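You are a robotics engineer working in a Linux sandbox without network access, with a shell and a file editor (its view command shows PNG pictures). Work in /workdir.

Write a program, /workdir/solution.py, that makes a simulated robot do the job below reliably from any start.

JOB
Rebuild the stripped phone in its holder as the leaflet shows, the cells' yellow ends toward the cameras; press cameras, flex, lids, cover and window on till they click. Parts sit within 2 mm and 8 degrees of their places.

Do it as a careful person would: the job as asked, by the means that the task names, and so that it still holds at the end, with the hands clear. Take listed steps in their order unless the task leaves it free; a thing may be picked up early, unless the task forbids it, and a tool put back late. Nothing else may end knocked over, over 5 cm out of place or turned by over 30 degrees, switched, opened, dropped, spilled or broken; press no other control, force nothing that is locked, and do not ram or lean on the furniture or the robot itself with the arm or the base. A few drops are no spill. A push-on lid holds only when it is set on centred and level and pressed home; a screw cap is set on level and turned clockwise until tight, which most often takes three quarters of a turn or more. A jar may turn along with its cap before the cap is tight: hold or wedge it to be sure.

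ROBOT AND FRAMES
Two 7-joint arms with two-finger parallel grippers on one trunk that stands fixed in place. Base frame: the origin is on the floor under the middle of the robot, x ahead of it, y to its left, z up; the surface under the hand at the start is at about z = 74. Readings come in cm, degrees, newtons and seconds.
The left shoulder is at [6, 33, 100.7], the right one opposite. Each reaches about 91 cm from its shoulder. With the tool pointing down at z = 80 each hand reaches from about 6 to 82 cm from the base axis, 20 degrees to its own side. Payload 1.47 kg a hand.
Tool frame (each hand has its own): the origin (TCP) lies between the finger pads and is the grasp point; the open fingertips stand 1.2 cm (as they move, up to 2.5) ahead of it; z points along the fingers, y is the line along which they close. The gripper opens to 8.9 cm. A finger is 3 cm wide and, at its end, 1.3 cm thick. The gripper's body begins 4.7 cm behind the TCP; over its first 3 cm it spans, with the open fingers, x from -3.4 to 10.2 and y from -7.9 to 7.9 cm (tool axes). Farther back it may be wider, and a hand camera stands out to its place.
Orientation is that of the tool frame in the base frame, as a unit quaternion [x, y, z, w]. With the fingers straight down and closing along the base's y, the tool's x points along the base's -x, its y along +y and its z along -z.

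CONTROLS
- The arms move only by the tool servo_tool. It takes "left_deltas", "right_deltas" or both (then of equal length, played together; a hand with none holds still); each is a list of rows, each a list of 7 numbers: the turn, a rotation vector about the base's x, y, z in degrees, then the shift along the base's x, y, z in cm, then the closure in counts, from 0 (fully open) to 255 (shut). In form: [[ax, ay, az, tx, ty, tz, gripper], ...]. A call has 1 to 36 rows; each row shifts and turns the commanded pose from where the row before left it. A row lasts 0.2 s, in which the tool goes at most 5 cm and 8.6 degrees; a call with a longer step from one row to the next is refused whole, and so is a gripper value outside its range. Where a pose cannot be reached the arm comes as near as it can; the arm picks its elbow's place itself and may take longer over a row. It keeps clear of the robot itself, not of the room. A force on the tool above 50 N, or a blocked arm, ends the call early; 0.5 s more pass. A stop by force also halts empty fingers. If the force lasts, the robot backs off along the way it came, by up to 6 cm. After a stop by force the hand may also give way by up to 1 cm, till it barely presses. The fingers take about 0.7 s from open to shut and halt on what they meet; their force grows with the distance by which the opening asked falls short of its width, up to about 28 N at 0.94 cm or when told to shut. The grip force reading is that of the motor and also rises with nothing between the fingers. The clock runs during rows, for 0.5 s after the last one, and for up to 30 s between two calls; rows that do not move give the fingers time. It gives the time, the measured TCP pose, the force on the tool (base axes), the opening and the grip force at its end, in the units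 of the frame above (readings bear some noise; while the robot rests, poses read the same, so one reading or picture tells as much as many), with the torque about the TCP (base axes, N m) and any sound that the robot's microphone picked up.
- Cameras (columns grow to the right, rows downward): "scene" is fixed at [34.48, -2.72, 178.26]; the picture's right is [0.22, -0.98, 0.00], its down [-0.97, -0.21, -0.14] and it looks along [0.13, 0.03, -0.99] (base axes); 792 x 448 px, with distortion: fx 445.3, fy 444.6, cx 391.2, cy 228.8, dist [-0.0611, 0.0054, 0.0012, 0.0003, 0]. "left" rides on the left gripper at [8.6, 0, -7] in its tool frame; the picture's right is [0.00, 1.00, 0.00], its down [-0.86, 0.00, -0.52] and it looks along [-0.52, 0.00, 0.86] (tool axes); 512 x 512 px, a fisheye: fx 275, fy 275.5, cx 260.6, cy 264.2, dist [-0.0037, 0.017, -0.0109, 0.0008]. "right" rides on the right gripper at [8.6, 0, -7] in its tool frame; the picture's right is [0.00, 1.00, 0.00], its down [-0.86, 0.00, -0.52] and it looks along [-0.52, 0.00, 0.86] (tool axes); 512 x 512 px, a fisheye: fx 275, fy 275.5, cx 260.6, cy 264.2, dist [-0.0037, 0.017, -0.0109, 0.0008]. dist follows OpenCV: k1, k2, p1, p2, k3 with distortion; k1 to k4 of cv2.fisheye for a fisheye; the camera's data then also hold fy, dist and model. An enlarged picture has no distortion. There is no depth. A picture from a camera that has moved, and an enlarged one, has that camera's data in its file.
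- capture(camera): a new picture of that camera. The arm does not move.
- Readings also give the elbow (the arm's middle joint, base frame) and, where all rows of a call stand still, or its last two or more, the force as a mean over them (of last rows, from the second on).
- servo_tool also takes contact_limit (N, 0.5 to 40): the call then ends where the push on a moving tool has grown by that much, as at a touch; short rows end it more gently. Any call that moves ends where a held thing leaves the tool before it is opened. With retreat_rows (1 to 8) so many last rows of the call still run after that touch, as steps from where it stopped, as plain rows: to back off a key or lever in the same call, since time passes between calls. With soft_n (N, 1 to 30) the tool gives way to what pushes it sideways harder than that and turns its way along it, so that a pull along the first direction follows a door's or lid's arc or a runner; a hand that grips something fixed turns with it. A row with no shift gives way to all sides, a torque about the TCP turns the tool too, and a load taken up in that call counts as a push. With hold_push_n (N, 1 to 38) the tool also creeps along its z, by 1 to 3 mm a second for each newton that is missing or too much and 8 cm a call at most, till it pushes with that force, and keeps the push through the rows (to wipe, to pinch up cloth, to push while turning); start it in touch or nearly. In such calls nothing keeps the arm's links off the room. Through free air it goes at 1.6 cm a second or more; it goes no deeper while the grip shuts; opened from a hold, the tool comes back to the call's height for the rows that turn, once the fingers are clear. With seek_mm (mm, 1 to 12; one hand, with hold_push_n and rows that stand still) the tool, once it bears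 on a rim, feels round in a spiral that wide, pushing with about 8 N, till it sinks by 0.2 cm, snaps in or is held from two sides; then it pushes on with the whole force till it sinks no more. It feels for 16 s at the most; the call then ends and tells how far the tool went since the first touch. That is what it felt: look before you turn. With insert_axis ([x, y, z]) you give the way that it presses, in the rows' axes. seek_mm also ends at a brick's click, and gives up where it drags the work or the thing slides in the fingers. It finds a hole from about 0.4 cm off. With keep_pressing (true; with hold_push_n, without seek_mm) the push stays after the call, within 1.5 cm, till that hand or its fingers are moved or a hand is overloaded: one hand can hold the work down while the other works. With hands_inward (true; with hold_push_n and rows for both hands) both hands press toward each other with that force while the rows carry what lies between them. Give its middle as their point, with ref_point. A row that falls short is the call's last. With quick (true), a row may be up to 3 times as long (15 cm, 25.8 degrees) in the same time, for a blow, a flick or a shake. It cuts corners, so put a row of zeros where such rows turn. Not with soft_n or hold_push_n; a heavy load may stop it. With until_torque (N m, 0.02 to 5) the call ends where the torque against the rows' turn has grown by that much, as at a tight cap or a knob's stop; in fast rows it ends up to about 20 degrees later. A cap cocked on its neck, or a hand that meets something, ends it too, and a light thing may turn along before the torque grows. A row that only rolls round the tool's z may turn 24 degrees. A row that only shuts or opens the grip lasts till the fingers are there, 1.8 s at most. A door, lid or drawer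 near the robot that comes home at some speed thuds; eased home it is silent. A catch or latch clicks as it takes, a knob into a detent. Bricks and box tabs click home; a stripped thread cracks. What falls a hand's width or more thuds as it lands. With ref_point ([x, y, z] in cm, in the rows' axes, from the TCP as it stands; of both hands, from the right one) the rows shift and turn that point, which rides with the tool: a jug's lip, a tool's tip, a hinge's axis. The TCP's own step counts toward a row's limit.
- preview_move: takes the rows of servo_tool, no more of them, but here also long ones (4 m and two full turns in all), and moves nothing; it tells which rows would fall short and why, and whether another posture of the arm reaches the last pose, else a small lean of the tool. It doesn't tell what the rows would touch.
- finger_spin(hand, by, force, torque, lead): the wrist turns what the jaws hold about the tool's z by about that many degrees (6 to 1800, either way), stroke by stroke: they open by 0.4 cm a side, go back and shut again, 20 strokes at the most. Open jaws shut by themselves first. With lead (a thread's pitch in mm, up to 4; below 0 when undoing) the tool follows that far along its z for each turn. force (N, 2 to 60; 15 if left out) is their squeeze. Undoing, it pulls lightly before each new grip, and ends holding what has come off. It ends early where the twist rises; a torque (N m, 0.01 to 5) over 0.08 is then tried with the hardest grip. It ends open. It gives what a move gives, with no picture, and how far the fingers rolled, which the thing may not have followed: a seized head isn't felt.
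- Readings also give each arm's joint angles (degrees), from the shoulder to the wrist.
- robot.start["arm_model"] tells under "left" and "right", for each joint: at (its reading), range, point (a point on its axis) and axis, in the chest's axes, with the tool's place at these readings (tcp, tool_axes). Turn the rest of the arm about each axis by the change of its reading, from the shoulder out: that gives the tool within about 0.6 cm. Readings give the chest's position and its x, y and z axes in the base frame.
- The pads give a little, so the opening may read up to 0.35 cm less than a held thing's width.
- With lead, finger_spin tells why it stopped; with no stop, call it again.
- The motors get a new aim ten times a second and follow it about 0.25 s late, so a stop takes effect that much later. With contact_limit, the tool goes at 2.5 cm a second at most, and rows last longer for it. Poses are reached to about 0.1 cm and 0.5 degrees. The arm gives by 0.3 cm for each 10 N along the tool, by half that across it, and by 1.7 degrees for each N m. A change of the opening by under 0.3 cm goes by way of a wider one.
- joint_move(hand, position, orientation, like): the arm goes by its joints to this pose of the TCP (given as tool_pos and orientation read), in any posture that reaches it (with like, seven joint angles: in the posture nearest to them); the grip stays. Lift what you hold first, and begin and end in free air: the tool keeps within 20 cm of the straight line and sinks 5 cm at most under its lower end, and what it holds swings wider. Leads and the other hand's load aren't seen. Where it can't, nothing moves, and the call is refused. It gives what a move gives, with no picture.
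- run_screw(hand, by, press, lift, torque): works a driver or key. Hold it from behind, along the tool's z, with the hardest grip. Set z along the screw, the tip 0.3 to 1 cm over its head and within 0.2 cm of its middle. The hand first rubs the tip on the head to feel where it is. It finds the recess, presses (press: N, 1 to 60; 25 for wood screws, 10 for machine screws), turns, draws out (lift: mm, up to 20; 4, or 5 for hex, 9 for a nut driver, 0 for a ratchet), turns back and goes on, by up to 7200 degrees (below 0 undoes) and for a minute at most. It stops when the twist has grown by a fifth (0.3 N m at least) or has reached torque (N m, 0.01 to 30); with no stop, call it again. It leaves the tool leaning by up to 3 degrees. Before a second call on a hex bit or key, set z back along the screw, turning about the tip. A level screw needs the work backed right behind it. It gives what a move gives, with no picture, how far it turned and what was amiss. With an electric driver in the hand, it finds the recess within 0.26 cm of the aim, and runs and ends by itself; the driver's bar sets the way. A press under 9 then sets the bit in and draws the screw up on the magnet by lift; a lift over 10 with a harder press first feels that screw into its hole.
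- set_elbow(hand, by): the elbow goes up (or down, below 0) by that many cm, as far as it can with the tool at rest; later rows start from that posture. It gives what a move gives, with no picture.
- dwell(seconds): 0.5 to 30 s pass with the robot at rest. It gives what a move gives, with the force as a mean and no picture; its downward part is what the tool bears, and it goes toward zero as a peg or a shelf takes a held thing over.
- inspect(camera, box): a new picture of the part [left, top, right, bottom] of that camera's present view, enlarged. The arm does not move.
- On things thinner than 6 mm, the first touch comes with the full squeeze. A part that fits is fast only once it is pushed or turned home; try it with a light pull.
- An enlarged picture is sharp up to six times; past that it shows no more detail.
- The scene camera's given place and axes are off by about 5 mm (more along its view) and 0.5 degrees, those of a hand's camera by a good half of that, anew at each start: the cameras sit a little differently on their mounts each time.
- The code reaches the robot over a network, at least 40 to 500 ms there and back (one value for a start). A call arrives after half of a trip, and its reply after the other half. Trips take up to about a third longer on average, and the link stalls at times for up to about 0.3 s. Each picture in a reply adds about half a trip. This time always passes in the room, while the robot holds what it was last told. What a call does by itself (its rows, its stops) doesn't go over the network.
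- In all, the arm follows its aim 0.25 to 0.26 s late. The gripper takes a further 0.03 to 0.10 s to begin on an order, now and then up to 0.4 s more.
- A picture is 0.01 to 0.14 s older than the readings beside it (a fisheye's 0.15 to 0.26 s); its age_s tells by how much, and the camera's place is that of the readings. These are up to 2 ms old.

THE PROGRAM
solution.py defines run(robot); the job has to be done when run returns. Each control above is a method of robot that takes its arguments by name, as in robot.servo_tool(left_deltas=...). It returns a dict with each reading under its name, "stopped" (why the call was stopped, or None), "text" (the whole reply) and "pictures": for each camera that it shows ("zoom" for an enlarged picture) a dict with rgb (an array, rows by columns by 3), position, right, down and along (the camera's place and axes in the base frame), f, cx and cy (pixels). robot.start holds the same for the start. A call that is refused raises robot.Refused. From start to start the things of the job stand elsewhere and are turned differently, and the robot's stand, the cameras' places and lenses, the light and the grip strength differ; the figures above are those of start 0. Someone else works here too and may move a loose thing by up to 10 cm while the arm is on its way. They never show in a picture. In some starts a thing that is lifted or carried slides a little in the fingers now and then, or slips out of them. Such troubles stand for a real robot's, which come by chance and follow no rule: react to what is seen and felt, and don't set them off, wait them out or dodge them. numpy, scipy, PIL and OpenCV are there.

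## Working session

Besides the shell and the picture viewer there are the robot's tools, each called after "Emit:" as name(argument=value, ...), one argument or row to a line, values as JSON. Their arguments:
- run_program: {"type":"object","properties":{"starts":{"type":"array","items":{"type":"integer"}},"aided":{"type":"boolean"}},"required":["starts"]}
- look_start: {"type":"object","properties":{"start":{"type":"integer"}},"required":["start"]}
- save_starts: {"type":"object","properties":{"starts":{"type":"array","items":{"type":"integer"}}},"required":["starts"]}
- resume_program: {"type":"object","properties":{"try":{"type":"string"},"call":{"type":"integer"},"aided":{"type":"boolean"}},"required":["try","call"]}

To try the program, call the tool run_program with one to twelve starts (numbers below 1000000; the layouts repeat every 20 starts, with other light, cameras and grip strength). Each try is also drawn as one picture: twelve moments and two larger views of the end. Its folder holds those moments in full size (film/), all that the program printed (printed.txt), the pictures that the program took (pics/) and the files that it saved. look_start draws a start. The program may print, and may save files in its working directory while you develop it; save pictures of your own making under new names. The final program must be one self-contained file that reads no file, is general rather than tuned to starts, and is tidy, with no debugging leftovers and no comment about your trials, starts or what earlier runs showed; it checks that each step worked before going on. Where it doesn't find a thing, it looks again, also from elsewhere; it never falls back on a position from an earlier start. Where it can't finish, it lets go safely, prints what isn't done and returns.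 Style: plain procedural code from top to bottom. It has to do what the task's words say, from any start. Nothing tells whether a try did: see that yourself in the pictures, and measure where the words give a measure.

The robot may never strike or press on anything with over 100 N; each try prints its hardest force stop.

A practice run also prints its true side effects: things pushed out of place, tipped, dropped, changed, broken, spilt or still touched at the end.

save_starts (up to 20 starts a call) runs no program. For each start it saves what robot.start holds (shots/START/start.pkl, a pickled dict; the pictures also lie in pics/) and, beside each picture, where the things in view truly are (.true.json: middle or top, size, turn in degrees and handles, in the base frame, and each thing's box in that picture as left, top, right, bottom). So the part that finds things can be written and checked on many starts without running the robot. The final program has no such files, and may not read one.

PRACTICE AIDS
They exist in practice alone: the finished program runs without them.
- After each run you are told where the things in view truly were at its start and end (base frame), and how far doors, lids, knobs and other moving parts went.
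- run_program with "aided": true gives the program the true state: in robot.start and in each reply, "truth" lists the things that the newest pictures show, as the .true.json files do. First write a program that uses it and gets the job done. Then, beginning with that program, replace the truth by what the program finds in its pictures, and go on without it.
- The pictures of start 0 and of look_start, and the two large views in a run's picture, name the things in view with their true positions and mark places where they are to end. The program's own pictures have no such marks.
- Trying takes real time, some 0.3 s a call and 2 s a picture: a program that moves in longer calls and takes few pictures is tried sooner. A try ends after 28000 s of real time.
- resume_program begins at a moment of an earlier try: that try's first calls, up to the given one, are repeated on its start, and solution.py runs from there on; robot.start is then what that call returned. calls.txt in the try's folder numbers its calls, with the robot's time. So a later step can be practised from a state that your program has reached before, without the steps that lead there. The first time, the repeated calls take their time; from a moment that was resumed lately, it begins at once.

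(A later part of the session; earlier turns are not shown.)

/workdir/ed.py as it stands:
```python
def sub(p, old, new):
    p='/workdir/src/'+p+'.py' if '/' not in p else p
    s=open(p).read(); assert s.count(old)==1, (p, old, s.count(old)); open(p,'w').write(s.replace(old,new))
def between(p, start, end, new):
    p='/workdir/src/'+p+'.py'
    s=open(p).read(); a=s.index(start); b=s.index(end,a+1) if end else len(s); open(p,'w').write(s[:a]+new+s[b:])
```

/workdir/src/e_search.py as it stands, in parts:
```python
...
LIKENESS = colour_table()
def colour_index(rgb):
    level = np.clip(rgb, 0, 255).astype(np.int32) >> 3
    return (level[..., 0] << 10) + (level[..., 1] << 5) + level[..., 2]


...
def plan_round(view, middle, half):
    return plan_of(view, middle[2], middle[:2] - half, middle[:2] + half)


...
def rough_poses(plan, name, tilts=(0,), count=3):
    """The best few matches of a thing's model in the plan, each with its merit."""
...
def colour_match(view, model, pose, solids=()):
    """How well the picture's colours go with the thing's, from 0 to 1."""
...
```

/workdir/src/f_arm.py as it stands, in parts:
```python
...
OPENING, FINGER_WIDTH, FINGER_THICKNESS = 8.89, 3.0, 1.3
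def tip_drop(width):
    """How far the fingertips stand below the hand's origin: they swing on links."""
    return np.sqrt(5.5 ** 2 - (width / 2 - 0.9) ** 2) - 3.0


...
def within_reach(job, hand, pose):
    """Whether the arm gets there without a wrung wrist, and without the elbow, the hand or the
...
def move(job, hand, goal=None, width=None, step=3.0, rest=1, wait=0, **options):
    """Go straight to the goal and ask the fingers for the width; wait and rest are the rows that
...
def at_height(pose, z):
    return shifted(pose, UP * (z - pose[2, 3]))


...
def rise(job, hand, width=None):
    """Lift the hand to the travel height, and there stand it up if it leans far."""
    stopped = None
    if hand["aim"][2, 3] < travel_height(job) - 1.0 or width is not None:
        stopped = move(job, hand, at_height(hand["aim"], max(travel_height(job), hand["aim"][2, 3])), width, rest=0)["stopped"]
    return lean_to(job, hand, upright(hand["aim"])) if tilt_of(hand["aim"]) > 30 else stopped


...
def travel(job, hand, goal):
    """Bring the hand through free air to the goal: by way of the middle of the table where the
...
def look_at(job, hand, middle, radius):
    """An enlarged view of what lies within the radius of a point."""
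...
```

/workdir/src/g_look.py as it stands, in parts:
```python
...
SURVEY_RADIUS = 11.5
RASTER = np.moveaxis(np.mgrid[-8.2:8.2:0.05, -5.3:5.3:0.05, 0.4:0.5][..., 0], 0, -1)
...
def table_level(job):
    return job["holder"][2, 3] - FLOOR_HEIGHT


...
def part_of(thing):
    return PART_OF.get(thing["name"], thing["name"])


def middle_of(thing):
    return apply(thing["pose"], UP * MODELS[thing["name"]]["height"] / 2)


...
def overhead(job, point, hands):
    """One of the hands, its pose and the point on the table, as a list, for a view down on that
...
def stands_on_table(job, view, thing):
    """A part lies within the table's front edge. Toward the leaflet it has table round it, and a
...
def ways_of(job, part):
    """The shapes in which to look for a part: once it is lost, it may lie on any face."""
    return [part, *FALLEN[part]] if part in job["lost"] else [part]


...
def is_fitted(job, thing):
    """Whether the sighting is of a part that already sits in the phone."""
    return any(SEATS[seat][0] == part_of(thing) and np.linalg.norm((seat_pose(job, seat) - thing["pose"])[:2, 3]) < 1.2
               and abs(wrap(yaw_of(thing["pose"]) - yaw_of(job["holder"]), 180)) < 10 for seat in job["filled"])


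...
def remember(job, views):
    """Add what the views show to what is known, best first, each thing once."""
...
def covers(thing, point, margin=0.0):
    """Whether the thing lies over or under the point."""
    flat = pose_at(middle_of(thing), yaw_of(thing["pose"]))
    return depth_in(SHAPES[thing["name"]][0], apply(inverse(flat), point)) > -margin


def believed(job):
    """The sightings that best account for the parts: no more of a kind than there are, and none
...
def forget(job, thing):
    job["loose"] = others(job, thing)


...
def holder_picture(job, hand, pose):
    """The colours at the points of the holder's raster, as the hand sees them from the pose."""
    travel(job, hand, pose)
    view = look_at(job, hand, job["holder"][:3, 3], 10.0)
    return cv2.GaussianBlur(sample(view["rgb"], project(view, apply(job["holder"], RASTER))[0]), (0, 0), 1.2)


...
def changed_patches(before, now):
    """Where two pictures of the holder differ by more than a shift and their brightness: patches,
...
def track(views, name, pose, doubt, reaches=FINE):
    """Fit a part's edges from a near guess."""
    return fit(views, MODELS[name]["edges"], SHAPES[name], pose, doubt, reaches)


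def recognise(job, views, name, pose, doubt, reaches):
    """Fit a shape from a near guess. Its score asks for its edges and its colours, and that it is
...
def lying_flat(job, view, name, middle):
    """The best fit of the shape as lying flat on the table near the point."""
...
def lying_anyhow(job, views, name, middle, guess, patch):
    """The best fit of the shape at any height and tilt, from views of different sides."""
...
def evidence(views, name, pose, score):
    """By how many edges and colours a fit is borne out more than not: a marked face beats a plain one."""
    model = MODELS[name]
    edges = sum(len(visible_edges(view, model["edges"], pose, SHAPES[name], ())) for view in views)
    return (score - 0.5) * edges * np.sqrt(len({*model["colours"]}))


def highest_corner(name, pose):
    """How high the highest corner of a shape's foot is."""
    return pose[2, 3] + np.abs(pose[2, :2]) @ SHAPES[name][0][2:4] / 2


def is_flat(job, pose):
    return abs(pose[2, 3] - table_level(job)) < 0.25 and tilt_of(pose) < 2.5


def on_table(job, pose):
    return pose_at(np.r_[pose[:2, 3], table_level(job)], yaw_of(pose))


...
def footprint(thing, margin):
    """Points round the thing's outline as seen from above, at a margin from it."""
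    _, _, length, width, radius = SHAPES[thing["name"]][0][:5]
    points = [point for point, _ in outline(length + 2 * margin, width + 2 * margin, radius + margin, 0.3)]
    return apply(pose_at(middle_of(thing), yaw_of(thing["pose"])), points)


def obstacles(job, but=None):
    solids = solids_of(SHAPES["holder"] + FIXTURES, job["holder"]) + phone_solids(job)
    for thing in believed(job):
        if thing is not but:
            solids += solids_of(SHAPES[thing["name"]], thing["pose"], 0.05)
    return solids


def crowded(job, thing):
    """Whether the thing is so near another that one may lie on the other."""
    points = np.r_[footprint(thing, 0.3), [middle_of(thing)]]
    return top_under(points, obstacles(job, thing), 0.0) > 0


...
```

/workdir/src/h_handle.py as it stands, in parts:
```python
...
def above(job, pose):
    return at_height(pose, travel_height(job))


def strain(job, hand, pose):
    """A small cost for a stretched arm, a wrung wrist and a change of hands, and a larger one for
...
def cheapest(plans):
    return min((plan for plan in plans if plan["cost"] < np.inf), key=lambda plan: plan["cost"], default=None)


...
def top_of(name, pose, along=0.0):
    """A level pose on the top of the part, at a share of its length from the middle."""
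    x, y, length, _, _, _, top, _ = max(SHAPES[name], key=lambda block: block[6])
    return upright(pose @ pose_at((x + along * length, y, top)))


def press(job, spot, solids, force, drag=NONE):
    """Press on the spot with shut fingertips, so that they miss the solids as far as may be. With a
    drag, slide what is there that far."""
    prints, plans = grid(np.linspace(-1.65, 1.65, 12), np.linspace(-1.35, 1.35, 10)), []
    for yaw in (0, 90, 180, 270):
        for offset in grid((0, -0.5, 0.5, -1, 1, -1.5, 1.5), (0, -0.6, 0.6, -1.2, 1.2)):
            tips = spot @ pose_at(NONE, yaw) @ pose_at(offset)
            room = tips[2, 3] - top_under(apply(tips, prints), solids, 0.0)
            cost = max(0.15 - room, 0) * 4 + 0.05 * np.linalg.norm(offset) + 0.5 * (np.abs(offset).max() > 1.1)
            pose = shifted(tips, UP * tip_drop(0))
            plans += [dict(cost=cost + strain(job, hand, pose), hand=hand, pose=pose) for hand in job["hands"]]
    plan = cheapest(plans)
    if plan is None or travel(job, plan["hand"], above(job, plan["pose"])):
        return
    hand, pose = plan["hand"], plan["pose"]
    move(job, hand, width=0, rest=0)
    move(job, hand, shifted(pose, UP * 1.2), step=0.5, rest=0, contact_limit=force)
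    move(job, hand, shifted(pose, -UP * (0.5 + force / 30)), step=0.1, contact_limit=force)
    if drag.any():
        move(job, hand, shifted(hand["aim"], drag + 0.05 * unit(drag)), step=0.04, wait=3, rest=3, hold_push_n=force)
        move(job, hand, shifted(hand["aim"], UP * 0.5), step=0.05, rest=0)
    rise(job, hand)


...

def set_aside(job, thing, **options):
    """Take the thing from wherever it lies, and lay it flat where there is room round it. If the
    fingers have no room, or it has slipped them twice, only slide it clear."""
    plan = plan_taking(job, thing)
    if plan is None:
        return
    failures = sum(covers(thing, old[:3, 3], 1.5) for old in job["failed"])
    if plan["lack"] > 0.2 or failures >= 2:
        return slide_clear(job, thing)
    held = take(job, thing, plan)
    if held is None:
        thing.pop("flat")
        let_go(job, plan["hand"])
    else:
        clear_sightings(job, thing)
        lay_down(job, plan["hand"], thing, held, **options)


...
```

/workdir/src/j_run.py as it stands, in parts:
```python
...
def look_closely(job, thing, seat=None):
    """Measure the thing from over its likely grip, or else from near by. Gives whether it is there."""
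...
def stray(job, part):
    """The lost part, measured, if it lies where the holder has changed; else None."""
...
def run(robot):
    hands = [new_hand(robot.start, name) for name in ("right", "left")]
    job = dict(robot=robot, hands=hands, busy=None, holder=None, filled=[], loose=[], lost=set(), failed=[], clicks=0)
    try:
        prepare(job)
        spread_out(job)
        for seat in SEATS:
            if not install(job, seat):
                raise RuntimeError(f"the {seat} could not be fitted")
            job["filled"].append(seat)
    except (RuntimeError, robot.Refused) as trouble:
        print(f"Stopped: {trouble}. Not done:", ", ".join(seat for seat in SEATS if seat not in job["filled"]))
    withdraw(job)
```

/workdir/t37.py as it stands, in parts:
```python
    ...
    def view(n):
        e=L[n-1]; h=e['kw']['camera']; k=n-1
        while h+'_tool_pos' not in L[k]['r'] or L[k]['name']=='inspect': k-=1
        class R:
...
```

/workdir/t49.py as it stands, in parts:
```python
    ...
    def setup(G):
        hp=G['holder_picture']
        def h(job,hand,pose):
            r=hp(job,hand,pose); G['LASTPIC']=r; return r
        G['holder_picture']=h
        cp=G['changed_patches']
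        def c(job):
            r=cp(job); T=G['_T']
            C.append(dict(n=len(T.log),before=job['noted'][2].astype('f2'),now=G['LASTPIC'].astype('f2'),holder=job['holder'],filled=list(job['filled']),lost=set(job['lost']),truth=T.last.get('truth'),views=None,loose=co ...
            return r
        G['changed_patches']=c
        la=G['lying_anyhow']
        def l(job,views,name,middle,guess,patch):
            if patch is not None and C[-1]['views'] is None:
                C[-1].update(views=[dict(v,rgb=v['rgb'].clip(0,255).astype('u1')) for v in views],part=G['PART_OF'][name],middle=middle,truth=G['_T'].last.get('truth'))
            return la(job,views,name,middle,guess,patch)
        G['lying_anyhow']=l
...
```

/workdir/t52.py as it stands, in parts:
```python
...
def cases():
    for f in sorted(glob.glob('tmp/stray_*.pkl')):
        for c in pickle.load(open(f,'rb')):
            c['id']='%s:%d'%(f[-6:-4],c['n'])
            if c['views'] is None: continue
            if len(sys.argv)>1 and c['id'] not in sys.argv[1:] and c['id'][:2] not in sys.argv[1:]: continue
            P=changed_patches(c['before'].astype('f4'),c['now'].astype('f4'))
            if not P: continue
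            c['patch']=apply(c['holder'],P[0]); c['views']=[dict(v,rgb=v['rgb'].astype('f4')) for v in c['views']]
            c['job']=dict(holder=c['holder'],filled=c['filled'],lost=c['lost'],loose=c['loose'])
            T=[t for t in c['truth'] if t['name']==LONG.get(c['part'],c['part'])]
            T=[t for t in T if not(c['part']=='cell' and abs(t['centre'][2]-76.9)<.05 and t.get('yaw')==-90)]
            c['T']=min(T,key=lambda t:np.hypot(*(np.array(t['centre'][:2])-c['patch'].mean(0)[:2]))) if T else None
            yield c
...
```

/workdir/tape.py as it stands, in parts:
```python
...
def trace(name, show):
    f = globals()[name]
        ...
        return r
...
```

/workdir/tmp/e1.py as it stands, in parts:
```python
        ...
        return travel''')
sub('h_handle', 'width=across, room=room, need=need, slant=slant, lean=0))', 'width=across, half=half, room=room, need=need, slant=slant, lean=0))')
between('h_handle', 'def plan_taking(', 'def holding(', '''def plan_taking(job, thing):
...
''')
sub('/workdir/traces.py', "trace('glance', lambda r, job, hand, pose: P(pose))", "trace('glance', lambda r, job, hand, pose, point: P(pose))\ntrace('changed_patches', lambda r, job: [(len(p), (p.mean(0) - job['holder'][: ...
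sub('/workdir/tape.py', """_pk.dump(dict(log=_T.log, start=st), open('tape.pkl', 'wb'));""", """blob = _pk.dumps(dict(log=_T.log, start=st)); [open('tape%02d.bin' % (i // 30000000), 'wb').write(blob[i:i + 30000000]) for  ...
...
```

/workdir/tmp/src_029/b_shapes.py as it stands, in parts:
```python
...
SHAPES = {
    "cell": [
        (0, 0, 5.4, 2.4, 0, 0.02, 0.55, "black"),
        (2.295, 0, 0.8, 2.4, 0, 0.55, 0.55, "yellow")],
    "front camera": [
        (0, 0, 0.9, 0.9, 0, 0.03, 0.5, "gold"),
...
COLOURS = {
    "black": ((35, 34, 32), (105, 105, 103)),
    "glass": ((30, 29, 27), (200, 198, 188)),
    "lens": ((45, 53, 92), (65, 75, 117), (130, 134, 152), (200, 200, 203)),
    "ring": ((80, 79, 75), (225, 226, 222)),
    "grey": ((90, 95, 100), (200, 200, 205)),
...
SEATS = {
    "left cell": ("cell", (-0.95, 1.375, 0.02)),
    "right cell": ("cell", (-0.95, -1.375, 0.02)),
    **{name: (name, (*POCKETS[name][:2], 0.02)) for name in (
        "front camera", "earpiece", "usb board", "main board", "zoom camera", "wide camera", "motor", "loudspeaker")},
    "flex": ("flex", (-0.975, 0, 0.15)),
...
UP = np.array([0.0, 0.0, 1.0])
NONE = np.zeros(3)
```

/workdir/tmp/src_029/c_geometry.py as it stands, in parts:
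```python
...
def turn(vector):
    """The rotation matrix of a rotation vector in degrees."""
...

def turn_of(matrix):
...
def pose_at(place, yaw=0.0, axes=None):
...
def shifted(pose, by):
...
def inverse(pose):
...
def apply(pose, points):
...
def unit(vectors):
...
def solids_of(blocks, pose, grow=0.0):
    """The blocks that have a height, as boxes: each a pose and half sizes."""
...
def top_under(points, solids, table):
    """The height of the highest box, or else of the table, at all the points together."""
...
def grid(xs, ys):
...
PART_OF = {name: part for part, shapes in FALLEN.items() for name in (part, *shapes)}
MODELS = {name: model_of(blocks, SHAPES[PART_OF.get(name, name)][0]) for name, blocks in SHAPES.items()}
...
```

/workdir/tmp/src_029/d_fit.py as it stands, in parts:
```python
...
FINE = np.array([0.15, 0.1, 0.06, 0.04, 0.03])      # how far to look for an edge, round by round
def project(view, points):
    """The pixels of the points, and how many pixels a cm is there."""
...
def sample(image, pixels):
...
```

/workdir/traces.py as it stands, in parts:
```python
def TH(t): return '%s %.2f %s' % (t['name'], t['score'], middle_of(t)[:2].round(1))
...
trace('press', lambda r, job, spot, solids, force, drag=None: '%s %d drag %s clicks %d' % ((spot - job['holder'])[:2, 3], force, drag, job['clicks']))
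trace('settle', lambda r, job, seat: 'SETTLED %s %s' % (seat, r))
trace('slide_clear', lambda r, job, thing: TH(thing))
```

View /workdir/tmp/m.png

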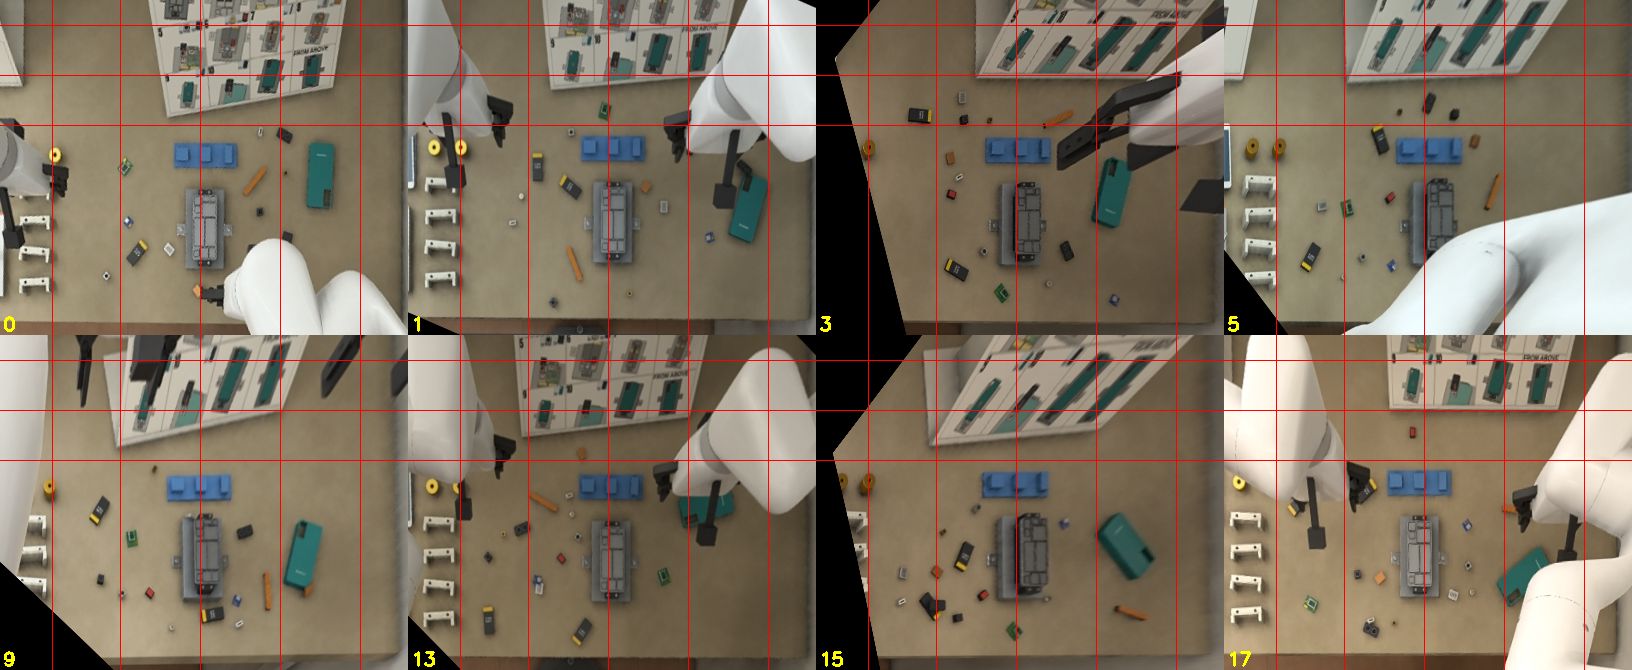

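```bash
cd /workdir && export OMP_NUM_THREADS=1 && python3 - <<'EOF'
s=open('t49.py').read()
s=s.replace("        cp=G['changed_patches']\n","""        cp=G['changed_patches']
        po=G['picture_of']
        def p(*a):
            G['LASTVIEW']=po(*a); return G['LASTVIEW']
        G['picture_of']=p
""").replace("views=None,loose","views=None,over=dict(G['LASTVIEW'],rgb=G['LASTVIEW']['rgb'].clip(0,255).astype('u1')),loose")
open('t49.py','w').write(s)
EOF
(python3 t49.py 031_start63 031_start74 031_start68 &  python3 t49.py 031_start61 031_start67 031_start70; wait) > tmp/c.txt 2>&1 &
cat > tmp/e2.py <<'EOF'
from ed import sub, between
between('g_look', 'def stands_on_table(', 'def ways_of(', '''def plausible(job, view, thing):
    """Whether a sighting may be of a part, and not of the table's front edge, the other kit on the
    left or a drawing on the leaflet. Toward those it has to be the surer, and have table round it."""
    middle, radius = middle_of(thing), MODELS[thing["name"]]["radius"]
    x, y, _ = middle - job["holder"][:3, 3]
    if x < 19 and y < 35:
        return x > -18.7
    ring = middle + (radius + 0.8) * turn(np.arange(0, 360, 15)[:, None] * UP)[:, 0]
    colours = colour_index(sample(view["rgb"], project(view, ring)[0][None]))
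    least = 0.3 if x < 25.5 and y < 37 else 0.5
    if thing["name"] != part_of(thing) and (x > 25.5 or y > 35):
        return False
    return thing["score"] > least and LIKENESS[list(COLOURS).index("table"), colours].mean() > 90


''')
sub('g_look', 'if stands_on_table(job, view, thing)]', 'if plausible(job, view, thing)]')
sub('g_look', '''    return [pose for pose in poses if within_reach(job, hand, pose)]


def second_view''', '''    farthest = max(point[0], job["holder"][0, 3] + 19) + 0.5
    return [pose for pose in poses if pose[0, 3] < farthest and within_reach(job, hand, pose)]


def second_view''')
between('g_look', 'def measure(', 'def footprint(', '''def is_another(job, views, name, pose, score):
    """Whether the fit takes up the room of a fitted part, or of a loose one that the views bear out better."""
    thing = dict(name=name, pose=pose)
    rivals = [other for other in believed(job) if part_of(other) not in (PART_OF[name], "rest")
              and top_under(middle_of(thing)[None], solids_of(SHAPES[other["name"]], other["pose"]), 0.0) > pose[2, 3] + 0.2]
    return is_fitted(job, thing) or any(
        recognise(job, views, other["name"], other["pose"], (1, 1, 0.3, 3, 3, 20), (0.3, *FINE[:3]))[1] > score for other in rivals)


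def measure(job, hand, thing):
    """Measure the thing from where the hand is, and from a second side unless it plainly lies
    flat on the table. Gives whether it is there; if not, it is forgotten."""
    if hand["asked"] < OPENING:
        move(job, hand, width=OPENING)
    part, middle, patch = part_of(thing), middle_of(thing), thing.pop("patch", None)
    radius = 1.15 * MODELS[part]["radius"] + 1.5
    views = [look_at(job, hand, middle, radius)]
    fits = {name: lying_flat(job, views[0], name, middle) for name in ways_of(job, part)}
    if len(fits) > 1 or fits[part][1] < 0.78 or not is_flat(job, fits[part][0]) or crowded(job, thing):
        views += second_view(job, hand, views[0], middle, radius) + thing.pop("views", [])
        fits = {name: lying_anyhow(job, views, name, middle, guess, patch) for name, (guess, _) in fits.items()}
    names = [name for name, (pose, score) in fits.items()
             if score > (0.45 if name == part else 0.65) and not is_another(job, views, name, pose, score)]
    if not names:
        forget(job, thing)
        return False
    name = max(names, key=lambda name: evidence(views, name, *fits[name]))
    pose, score = fits[name]
    thing.update(name=name, pose=pose, score=1 + score)
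    thing["flat"] = is_flat(job, pose) or (highest_corner(name, pose) < table_level(job) + 0.45 and not crowded(job, thing))
    if thing["flat"]:
        thing["pose"] = on_table(job, pose)
    remember(job, [])
    return True


''')
between('j_run', 'def confirm(', 'def stray(', '''def merit_of(job, thing):
    """A sighting's score, halved where it may be only a poorer reading of another."""
    shared = any(other["score"] > thing["score"] and covers(other, middle_of(thing), 0.3) for other in believed(job))
    return thing["score"] / (1 + shared)


def confirm(job, seat, least):
    """The best sighting of the seat's part that a close look bears out, or None."""
    while True:
        own = [thing for thing in job["loose"] if part_of(thing) == SEATS[seat][0]]
        thing = max(own, key=lambda thing: merit_of(job, thing), default=None)
        if thing is None or merit_of(job, thing) <= least:
            return None
        if look_closely(job, thing, seat):
            return thing
        if thing["score"] > 0.45:
            job["missed"] = middle_of(thing)


''')
EOF
python3 tmp/e2.py; grep -n "def look_closely" -A14 src/j_run.py | head -5
```

```text
7:def look_closely(job, thing, seat=None):
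8-    """Measure the thing from over its likely grip, or else from near by. Gives whether it is there."""
9-    plan = (seat and thing["name"] in FALLEN and plan_fitting(job, thing, seat)) or plan_taking(job, thing)
10-    choices = [(hand, pose) for hand in job["hands"] for pose in viewpoints(job, hand, middle_of(thing))]
11-    if plan:
```

```bash
cd /workdir && export OMP_NUM_THREADS=1 && cat > tmp/e3.py <<'EOF'
from ed import sub, between
between('g_look', 'def holder_picture(', 'def changed_patches(', '''def holder_view(job, hand, pose):
    """A view of the holder from the pose overhead, with its colours at the points of the raster."""
    travel(job, hand, pose)
    view = look_at(job, hand, job["holder"][:3, 3], SURVEY_RADIUS)
    colours = sample(view["rgb"], project(view, apply(job["holder"], RASTER))[0])
    return dict(view, raster=cv2.GaussianBlur(colours, (0, 0), 1.2))


def note_holder(job):
    """Keep a picture of the holder as it is now, to tell later what has fallen on it."""
    hands = sorted(job["hands"], key=lambda hand: hand is not job["busy"])
    hand, pose, _ = overhead(job, job["holder"][:3, 3], hands)[0]
    job["noted"] = hand, pose, holder_view(job, hand, pose)["raster"]


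''')
sub('j_run', '''    for patch in changed_patches(before, holder_picture(job, hand, pose))[:2]:
''', '''    view = holder_view(job, hand, pose)
    for patch in changed_patches(before, view["raster"])[:2]:
''')
sub('j_run', '''        pose = pose_at((*middle, level), yaw + 90 * (width > length))
        thing = dict(name=part, pose=pose, score=1.0, patch=patch, stray=True)
''', '''        thing = dict(name=part, pose=pose_at((*middle, level), yaw + 90 * (width > length)), score=1.0, stray=True, patch=patch, views=[view])
''')
sub('j_run', '''    thing = confirm(job, seat, 0.3)
    for choice''', '''    thing = confirm(job, seat, 0.45)
    for choice''')
EOF
python3 tmp/e3.py; sleep 420; cat tmp/c.txt | cut -c1-60
```

```text
(no output)
```

```bash
cd /workdir && sleep 500; cat tmp/c.txt | cut -c1-60
```

```text
(no output)
```

```bash
cd /workdir && ps aux | grep t49 | head; ls -la tmp/stray_* tmp/c.txt
```

```text
agent     2900  0.0  0.0   4320  2644 ?        S    18:04   0:00 grep t49
-rw-r--r-- 1 agent agent        0 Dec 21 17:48 tmp/c.txt
-rw-r--r-- 1 agent agent 46977309 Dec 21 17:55 tmp/stray_031_start61.pkl
-rw-r--r-- 1 agent agent 11269077 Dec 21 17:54 tmp/stray_031_start63.pkl
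-rw-r--r-- 1 agent agent 41448530 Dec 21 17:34 tmp/stray_031_start67.pkl
-rw-r--r-- 1 agent agent 17395959 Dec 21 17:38 tmp/stray_031_start68.pkl
-rw-r--r-- 1 agent agent 32521211 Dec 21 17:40 tmp/stray_031_start70.pkl
-rw-r--r-- 1 agent agent 34052040 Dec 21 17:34 tmp/stray_031_start74.pkl
```

```bash
cd /workdir && export OMP_NUM_THREADS=1 && cat > tmp/e4.py <<'EOF'
from ed import sub, between
between('h_handle', 'def press(', 'def set_aside(', '''def bring_tips(job, choices):
    """Bring a hand's shut fingertips over the best of the choices, each a cost and a pose for
    the tips. Gives the hand and its pose there, as a list; empty if no hand gets there."""
    poses = [(cost, shifted(tips, UP * tip_drop(0))) for cost, tips in choices]
    plan = cheapest(dict(cost=cost + strain(job, hand, pose), hand=hand, pose=pose) for cost, pose in poses for hand in job["hands"])
    if plan is None or travel(job, plan["hand"], above(job, plan["pose"])):
        return []
    move(job, plan["hand"], width=0, rest=0)
    return [(plan["hand"], plan["pose"])]


def press(job, spot, solids, force, drag=NONE):
    """Press on the spot with shut fingertips, so that they miss the solids as far as may be. With a
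    drag, slide what is there that far."""
    prints, choices = grid(np.linspace(-1.65, 1.65, 12), np.linspace(-1.35, 1.35, 10)), []
    for yaw in (0, 90, 180, 270):
        for offset in grid((0, -0.5, 0.5, -1, 1, -1.5, 1.5), (0, -0.6, 0.6, -1.2, 1.2)):
            tips = spot @ pose_at(NONE, yaw) @ pose_at(offset)
            room = tips[2, 3] - top_under(apply(tips, prints), solids, 0.0)
            choices.append((max(0.15 - room, 0) * 4 + 0.05 * np.linalg.norm(offset) + 0.5 * (np.abs(offset).max() > 1.1), tips))
    for hand, pose in bring_tips(job, choices):
        move(job, hand, shifted(pose, UP * 1.2), step=0.5, rest=0, contact_limit=force)
        move(job, hand, shifted(pose, -UP * (0.5 + force / 30)), step=0.1, contact_limit=force)
        if drag.any():
            move(job, hand, shifted(hand["aim"], drag + 0.05 * unit(drag)), step=0.04, wait=3, rest=3, hold_push_n=force)
            move(job, hand, shifted(hand["aim"], UP * 0.5), step=0.05, rest=0)
        rise(job, hand)


def push(job, thing, solids, way):
    """Push the thing along the way with the side of the shut fingertips, held just above the solids."""
    behind = ((middle_of(thing) - footprint(thing, 0.0)) @ way).max() + 2.0
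    start = pose_at(middle_of(thing) - way * behind, np.degrees(np.arctan2(way[1], way[0])))
    swept = apply(start, grid(np.arange(-1.7, 5.2, 0.3), np.linspace(-1.7, 1.7, 12)))
    start = at_height(start, top_under(swept, solids, table_level(job)) + 0.2)
    for hand, pose in bring_tips(job, [(0, start @ pose_at(NONE, yaw)) for yaw in (0, 90, 180, 270)]):
        move(job, hand, pose, step=0.3, contact_limit=3)
        move(job, hand, shifted(hand["aim"], 3.5 * way), step=0.2, contact_limit=8)
        move(job, hand, shifted(hand["aim"], -0.5 * way), rest=0)
        rise(job, hand)


def slide_clear(job, thing):
    """Slide the thing away from what stands highest round it: under the fingertips, and where that
    has not moved it, before them."""
    solids, middle = obstacles(job, thing), middle_of(thing)
    ring = np.concatenate([footprint(thing, margin) for margin in (0.3, 1.0, 1.7)])
    heights = [top_under(point[None], solids, table_level(job)) - table_level(job) for point in ring]
    way = unit((heights @ unit(middle - ring) + (0.01, 0, 0)) * (1, 1, 0))
    if sum(np.linalg.norm(middle - old) < 0.8 for old in job["slid"]) % 2:
        push(job, thing, solids, way)
    else:
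        press(job, top_of(thing["name"], thing["pose"]), solids, 3, 2.5 * way)
    job["slid"].append(middle)
    job["failed"] = [old for old in job["failed"] if not covers(thing, old[:3, 3], 1.5)]
    thing.update(pose=shifted(thing["pose"], 1.2 * way), score=0.49)
    thing.pop("flat")


''')
sub('j_run','failed=[], clicks=0)','failed=[], slid=[], clicks=0)')
sub('/workdir/traces.py',"trace('settle'","trace('push', lambda r, job, thing, solids, way: '%s %s %s' % (TH(thing), way, _T.last.get('right_tool_pos')))\ntrace('settle'")
EOF
python3 tmp/e4.py; sleep 500; cat tmp/c.txt | cut -c1-60
```

```text
Stopped: the right cell could not be fitted. Not done: right
031_start63 4 #517 glance [ 64.48 -30.33  94.03] y90.0 t0.0
Stopped: the speaker lid could not be fitted. Not done: spea
031_start74 29 #1476 roll_over speaker lid on its side 1.65 
031_start68 15 #988 settle SETTLED window True
031_start61 22 #1086 settle SETTLED window True
Stopped: the cover could not be fitted. Not done: cover, win
031_start67 23 #1361 measure False cover [ 37.14 -14.91  73.
031_start70 18 #1099 settle SETTLED window True
```

```bash
cd /workdir && export OMP_NUM_THREADS=1 && sed -i "s/c\['views'\]=\[dict(v,rgb=v\['rgb'\].astype('f4')) for v in c\['views'\]\]/c['views']=[dict(v,rgb=v['rgb'].astype('f4')) for v in c['views']+[c['over']]]/" t52.py && (python3 t52.py 63:156 63:316 74:96 74:456 74:239 70:691 70:755 61:900 > tmp/a.txt & python3 t52.py 67:958 67:997 67:1037 67:1254 67:150 61:101 67:407 > tmp/b.txt; wait); cat tmp/a.txt tmp/b.txt
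```

```text
61:900 copper lid up 0.66 down 0.46 end 0.48 side 0.29 -> copper lid err [ 0.1 -0.1 -0.2] t3 | T ([2.9, -4.4, -1.2], 0) 28s
63:156 cell up 0.74 down 0.45 side 0.31 -> cell err [-0.  -0.2 -0.1] t0 | T ([0.5, 1.4, 0.8], 0) 22s
63:316 cell up 0.63 down 0.69 side 0.34 -> cell err [-0.  -0.1 -0. ] t9 | T ([0.5, 1.4, 0.8], 0) 22s
70:691 speaker lid up 0.39 down 0.22 end 0.18 side 0.20 | T ([-8.4, -0.7, -1.6], 130) 21s
70:755 speaker lid up 0.16 down 0.00 end 0.31 side 0.29 | T ([-8.4, -0.7, -1.6], 130) 21s
74:96 cell up 0.65 down 0.40 side 0.17 -> cell err [-0.1 -0.1 -0. ] t4 | T ([3.5, -0.7, 0.5], 0) 15s
74:239 earpiece up 0.75 down 0.75 end 0.53 side 0.58 -> earpiece err [-0.1  0.  -0. ] t13 | T ([3.0, 1.7, 0.4], 14) 20s
74:456 zoom camera up 0.41 down 0.72 side 0.52 -> zoom camera upside down err [ 0.  -0.1 -0.1] t8 | T ([3.2, 0.9, 0.6], 180) 14s
61:101 cell up 0.78 down 0.77 side 0.38 -> cell err [-0. -0. -0.] t22 | T ([1.1, 6.2, -1.6], 21) 19s
67:150 cell up 0.77 down 0.76 side 0.29 -> cell err [ 0.  -0.1 -0. ] t0 | T ([-4.3, -1.4, 0.5], 0) 16s
67:407 usb board up 0.74 down 0.82 end 0.28 side 0.24 -> usb board err [ 0.1 -0.  -0.1] t1 | T ([-5.8, 0.7, 0.5], 0) 20s
67:958 cover up 0.43 down 0.26 | T ([-2.2, -4.6, -0.5], 34) 22s
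67:997 cover up 0.46 down 0.25 -> cover err [0.1 0.4 1. ] t29 | T ([-2.1, -4.6, -0.5], 34) 20s
67:1037 cover up 0.38 down 0.26 | T ([-2.1, -4.6, -0.5], 34) 21s
67:1254 cover up 0.39 down 0.26 | T ([-1.8, -4.6, -0.5], 34) 20s
```

```bash
cd /workdir && export OMP_NUM_THREADS=1 && cat > t55.py <<'EOF'
from t52 import *
for c in cases():
    job,part,patch,T,views=c['job'],c['part'],c['patch'],c['T'],c['views']
    model=MODELS[part]; best=None
    for a in range(0,360,30):
        ax=turn(T.get('tilt',0)*turn(UP*a)[:,0])@turn(UP*(T['yaw']+90)); p=pose_at(np.array(T['centre'])-ax[:,2]*model['height']/2,axes=ax)
        r=track(views[:2],part,p,(1,1,1,15,15,20),(0.3,.2,.1,.06))
        if best is None or r[1]>best[1]: best=r
    p=best[0]; print(best[1],p)
    for v in views:
        rgb=sample(v['rgb'],project(v,apply(p,model['spots']))[0][None])[0]
        print(np.percentile(rgb,(10,50,90),axis=0).round().tolist(),colour_match(v,model,p),track([v],part,p,np.full(6,.01),(0.05,))[1])
    v=views[2]; mid=p[:3,3]+(0,1.5,1.5)
    for tilts in ((0,12,24,36),):
        for m,q in rough_poses(plan_round(v,mid,model['radius']+1.5),part,tilts,count=4):
            s='%.2f %s %s'%(m,(q-p)[:3,3],turn_of(q@inverse(p)).round())
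            for R in ((0.3,.2,.12),(0.9,.6,.3,.2,.12)):
                q2,sh=track([v],part,q,(1,1,1,15,15,20),R); s+=' | %.2f %s %s'%(sh,(q2-p)[:3,3],turn_of(q2@inverse(p)).round())
            print(s)
EOF
python3 t55.py 67:958 67:1254
```

```text
0.3315739524722417 [[  0.98   0.21  -0.02  36.28]
 [ -0.19   0.82  -0.54 -14.59]
 [ -0.1    0.54   0.84  75.58]
 [  0.     0.     0.     1.  ]]
[[44.0, 92.0, 89.0], [49.0, 98.0, 95.0], [62.0, 110.0, 105.0]] 0.3201960784313726 0.4344244429166855
[[73.0, 112.0, 102.0], [83.0, 116.0, 109.0], [98.0, 129.0, 116.0]] 0.17078431372549022 0.21615210559296646
[[46.0, 107.0, 103.0], [47.0, 110.0, 107.0], [50.0, 118.0, 115.0]] 0.7760784313725491 0.39629979364142004
0.60 [0.25 0.71 0.73] [ 3.  2. -0.] | 0.56 [0.26 0.36 0.23] [-8. -3.  1.] | 0.58 [0.26 0.33 0.11] [-8. -3.  1.]
0.46 [2.29 0.1  0.73] [-13. -31.   3.] | 0.33 [2.11 0.08 0.62] [-14. -25.   3.] | 0.42 [ 2.16 -0.07 -0.29] [-14. -16.   3.]
0.44 [-0.8   0.83  0.73] [-45. -37.   6.] | 0.32 [-0.78  0.84  1.08] [-47. -37.   4.] | 0.34 [-1.01  1.    1.2 ] [-38. -33.   6.]
0.42 [0.41 2.26 0.73] [ 1.  9. 15.] | 0.32 [0.49 2.2  0.81] [ 0. 13. 15.] | 0.31 [0.72 2.1  1.4 ] [ 2. 13. 16.]
0.29018090049994005 [[  0.98   0.21  -0.01  36.66]
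 [ -0.18   0.82  -0.55 -14.59]
 [ -0.1    0.54   0.84  75.59]
 [  0.     0.     0.     1.  ]]
[[44.0, 92.0, 89.0], [49.0, 98.0, 95.0], [74.0, 118.0, 113.0]] 0.33764705882352947 0.37904385509490457
[[70.0, 109.0, 93.0], [81.0, 117.0, 109.0], [97.0, 130.0, 123.0]] 0.1854901960784314 0.21612364898633032
[[44.0, 102.0, 97.0], [45.0, 108.0, 103.0], [47.0, 112.0, 110.0]] 0.7754901960784314 0.4656143160791215
0.54 [0.25 0.71 0.73] [ 3.  1. -1.] | 0.47 [0.23 0.35 0.26] [-6. -0.  0.] | 0.54 [0.13 0.29 0.08] [-8. -5.  0.]
0.40 [0.01 2.26 0.73] [ 1.  9. 15.] | 0.30 [0.03 2.19 0.6 ] [ 0.  3. 16.] | 0.40 [0.4  2.06 0.98] [ 1. 15. 15.]
0.40 [-0.8   0.83  0.73] [-45. -37.   6.] | 0.34 [-0.8   0.88  1.12] [-43. -38.   5.] | 0.52 [-1.08  1.14  1.38] [-34. -35.   3.]
0.40 [2.29 0.1  0.73] [-13. -32.   3.] | 0.33 [ 2.2  -0.03  0.27] [-14. -22.   3.] | 0.43 [ 2.25 -0.1  -0.09] [-13. -15.   3.]
```

```bash
cd /workdir && ls && wc -l src/*.py && cat build.sh
```

```text
__pycache__
an4.py
an5.py
ba.py
build.sh
calls.py
dev.py
ed.py
ex1.py
ex10.py
ex2.py
ex3.py
ex4.py
ex5.py
ex6.py
ex7.py
ex8.py
ex9.py
exp1.py
exp10.py
exp2.py
exp3.py
exp4.py
exp5.py
exp6.py
exp7.py
exp8.py
exp9.py
gba.py
layouts.py
lib0.py
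loadtape.py
mont.py
pics
pics.py
pics2.py
replay.py
rough.py
rp.py
runs
sh.sh
shots
show.py
solution.py
src
start0
summ.py
t1.py
t10.py
t11.py
t12.py
t13.py
t14.py
t15.py
t16.py
t17.py
t18.py
t19.py
t2.py
t20.py
t21.py
t22.py
t23.py
t24.py
t25.py
t26.py
t27.py
t28.py
t29.py
t3.py
t30.py
t31.py
t32.py
t33.py
t34.py
t35.py
t36.py
t37.py
t38.py
t39.py
t4.py
t40.py
t41.py
t42.py
t43.py
t44.py
t45.py
t46.py
t47.py
t48.py
t49.py
t5.py
t50.py
t51.py
t52.py
t53.py
t54.py
t55.py
t6.py
t7.py
t8.py
t9.py
tape.py
tmp
traces.py
    16 src/a_head.py
   143 src/b_shapes.py
   236 src/c_geometry.py
    99 src/d_fit.py
   173 src/e_search.py
   235 src/f_arm.py
   462 src/g_look.py
   365 src/h_handle.py
   115 src/i_place.py
   184 src/j_run.py
  2028 total
#!/bin/bash
# build.sh            -> final program
# build.sh dev [x.py] -> with tape, overrides and traces
cd /workdir
if [ "$1" = dev ]; then shift; cat src/*.py "$@" tape.py traces.py > solution.py; [ -n "$RESUME" ] && echo "RESUME = $RESUME" >> solution.py; else cat src/*.py > solution.py; fi
python3 -m py_compile solution.py && wc -l solution.py
```

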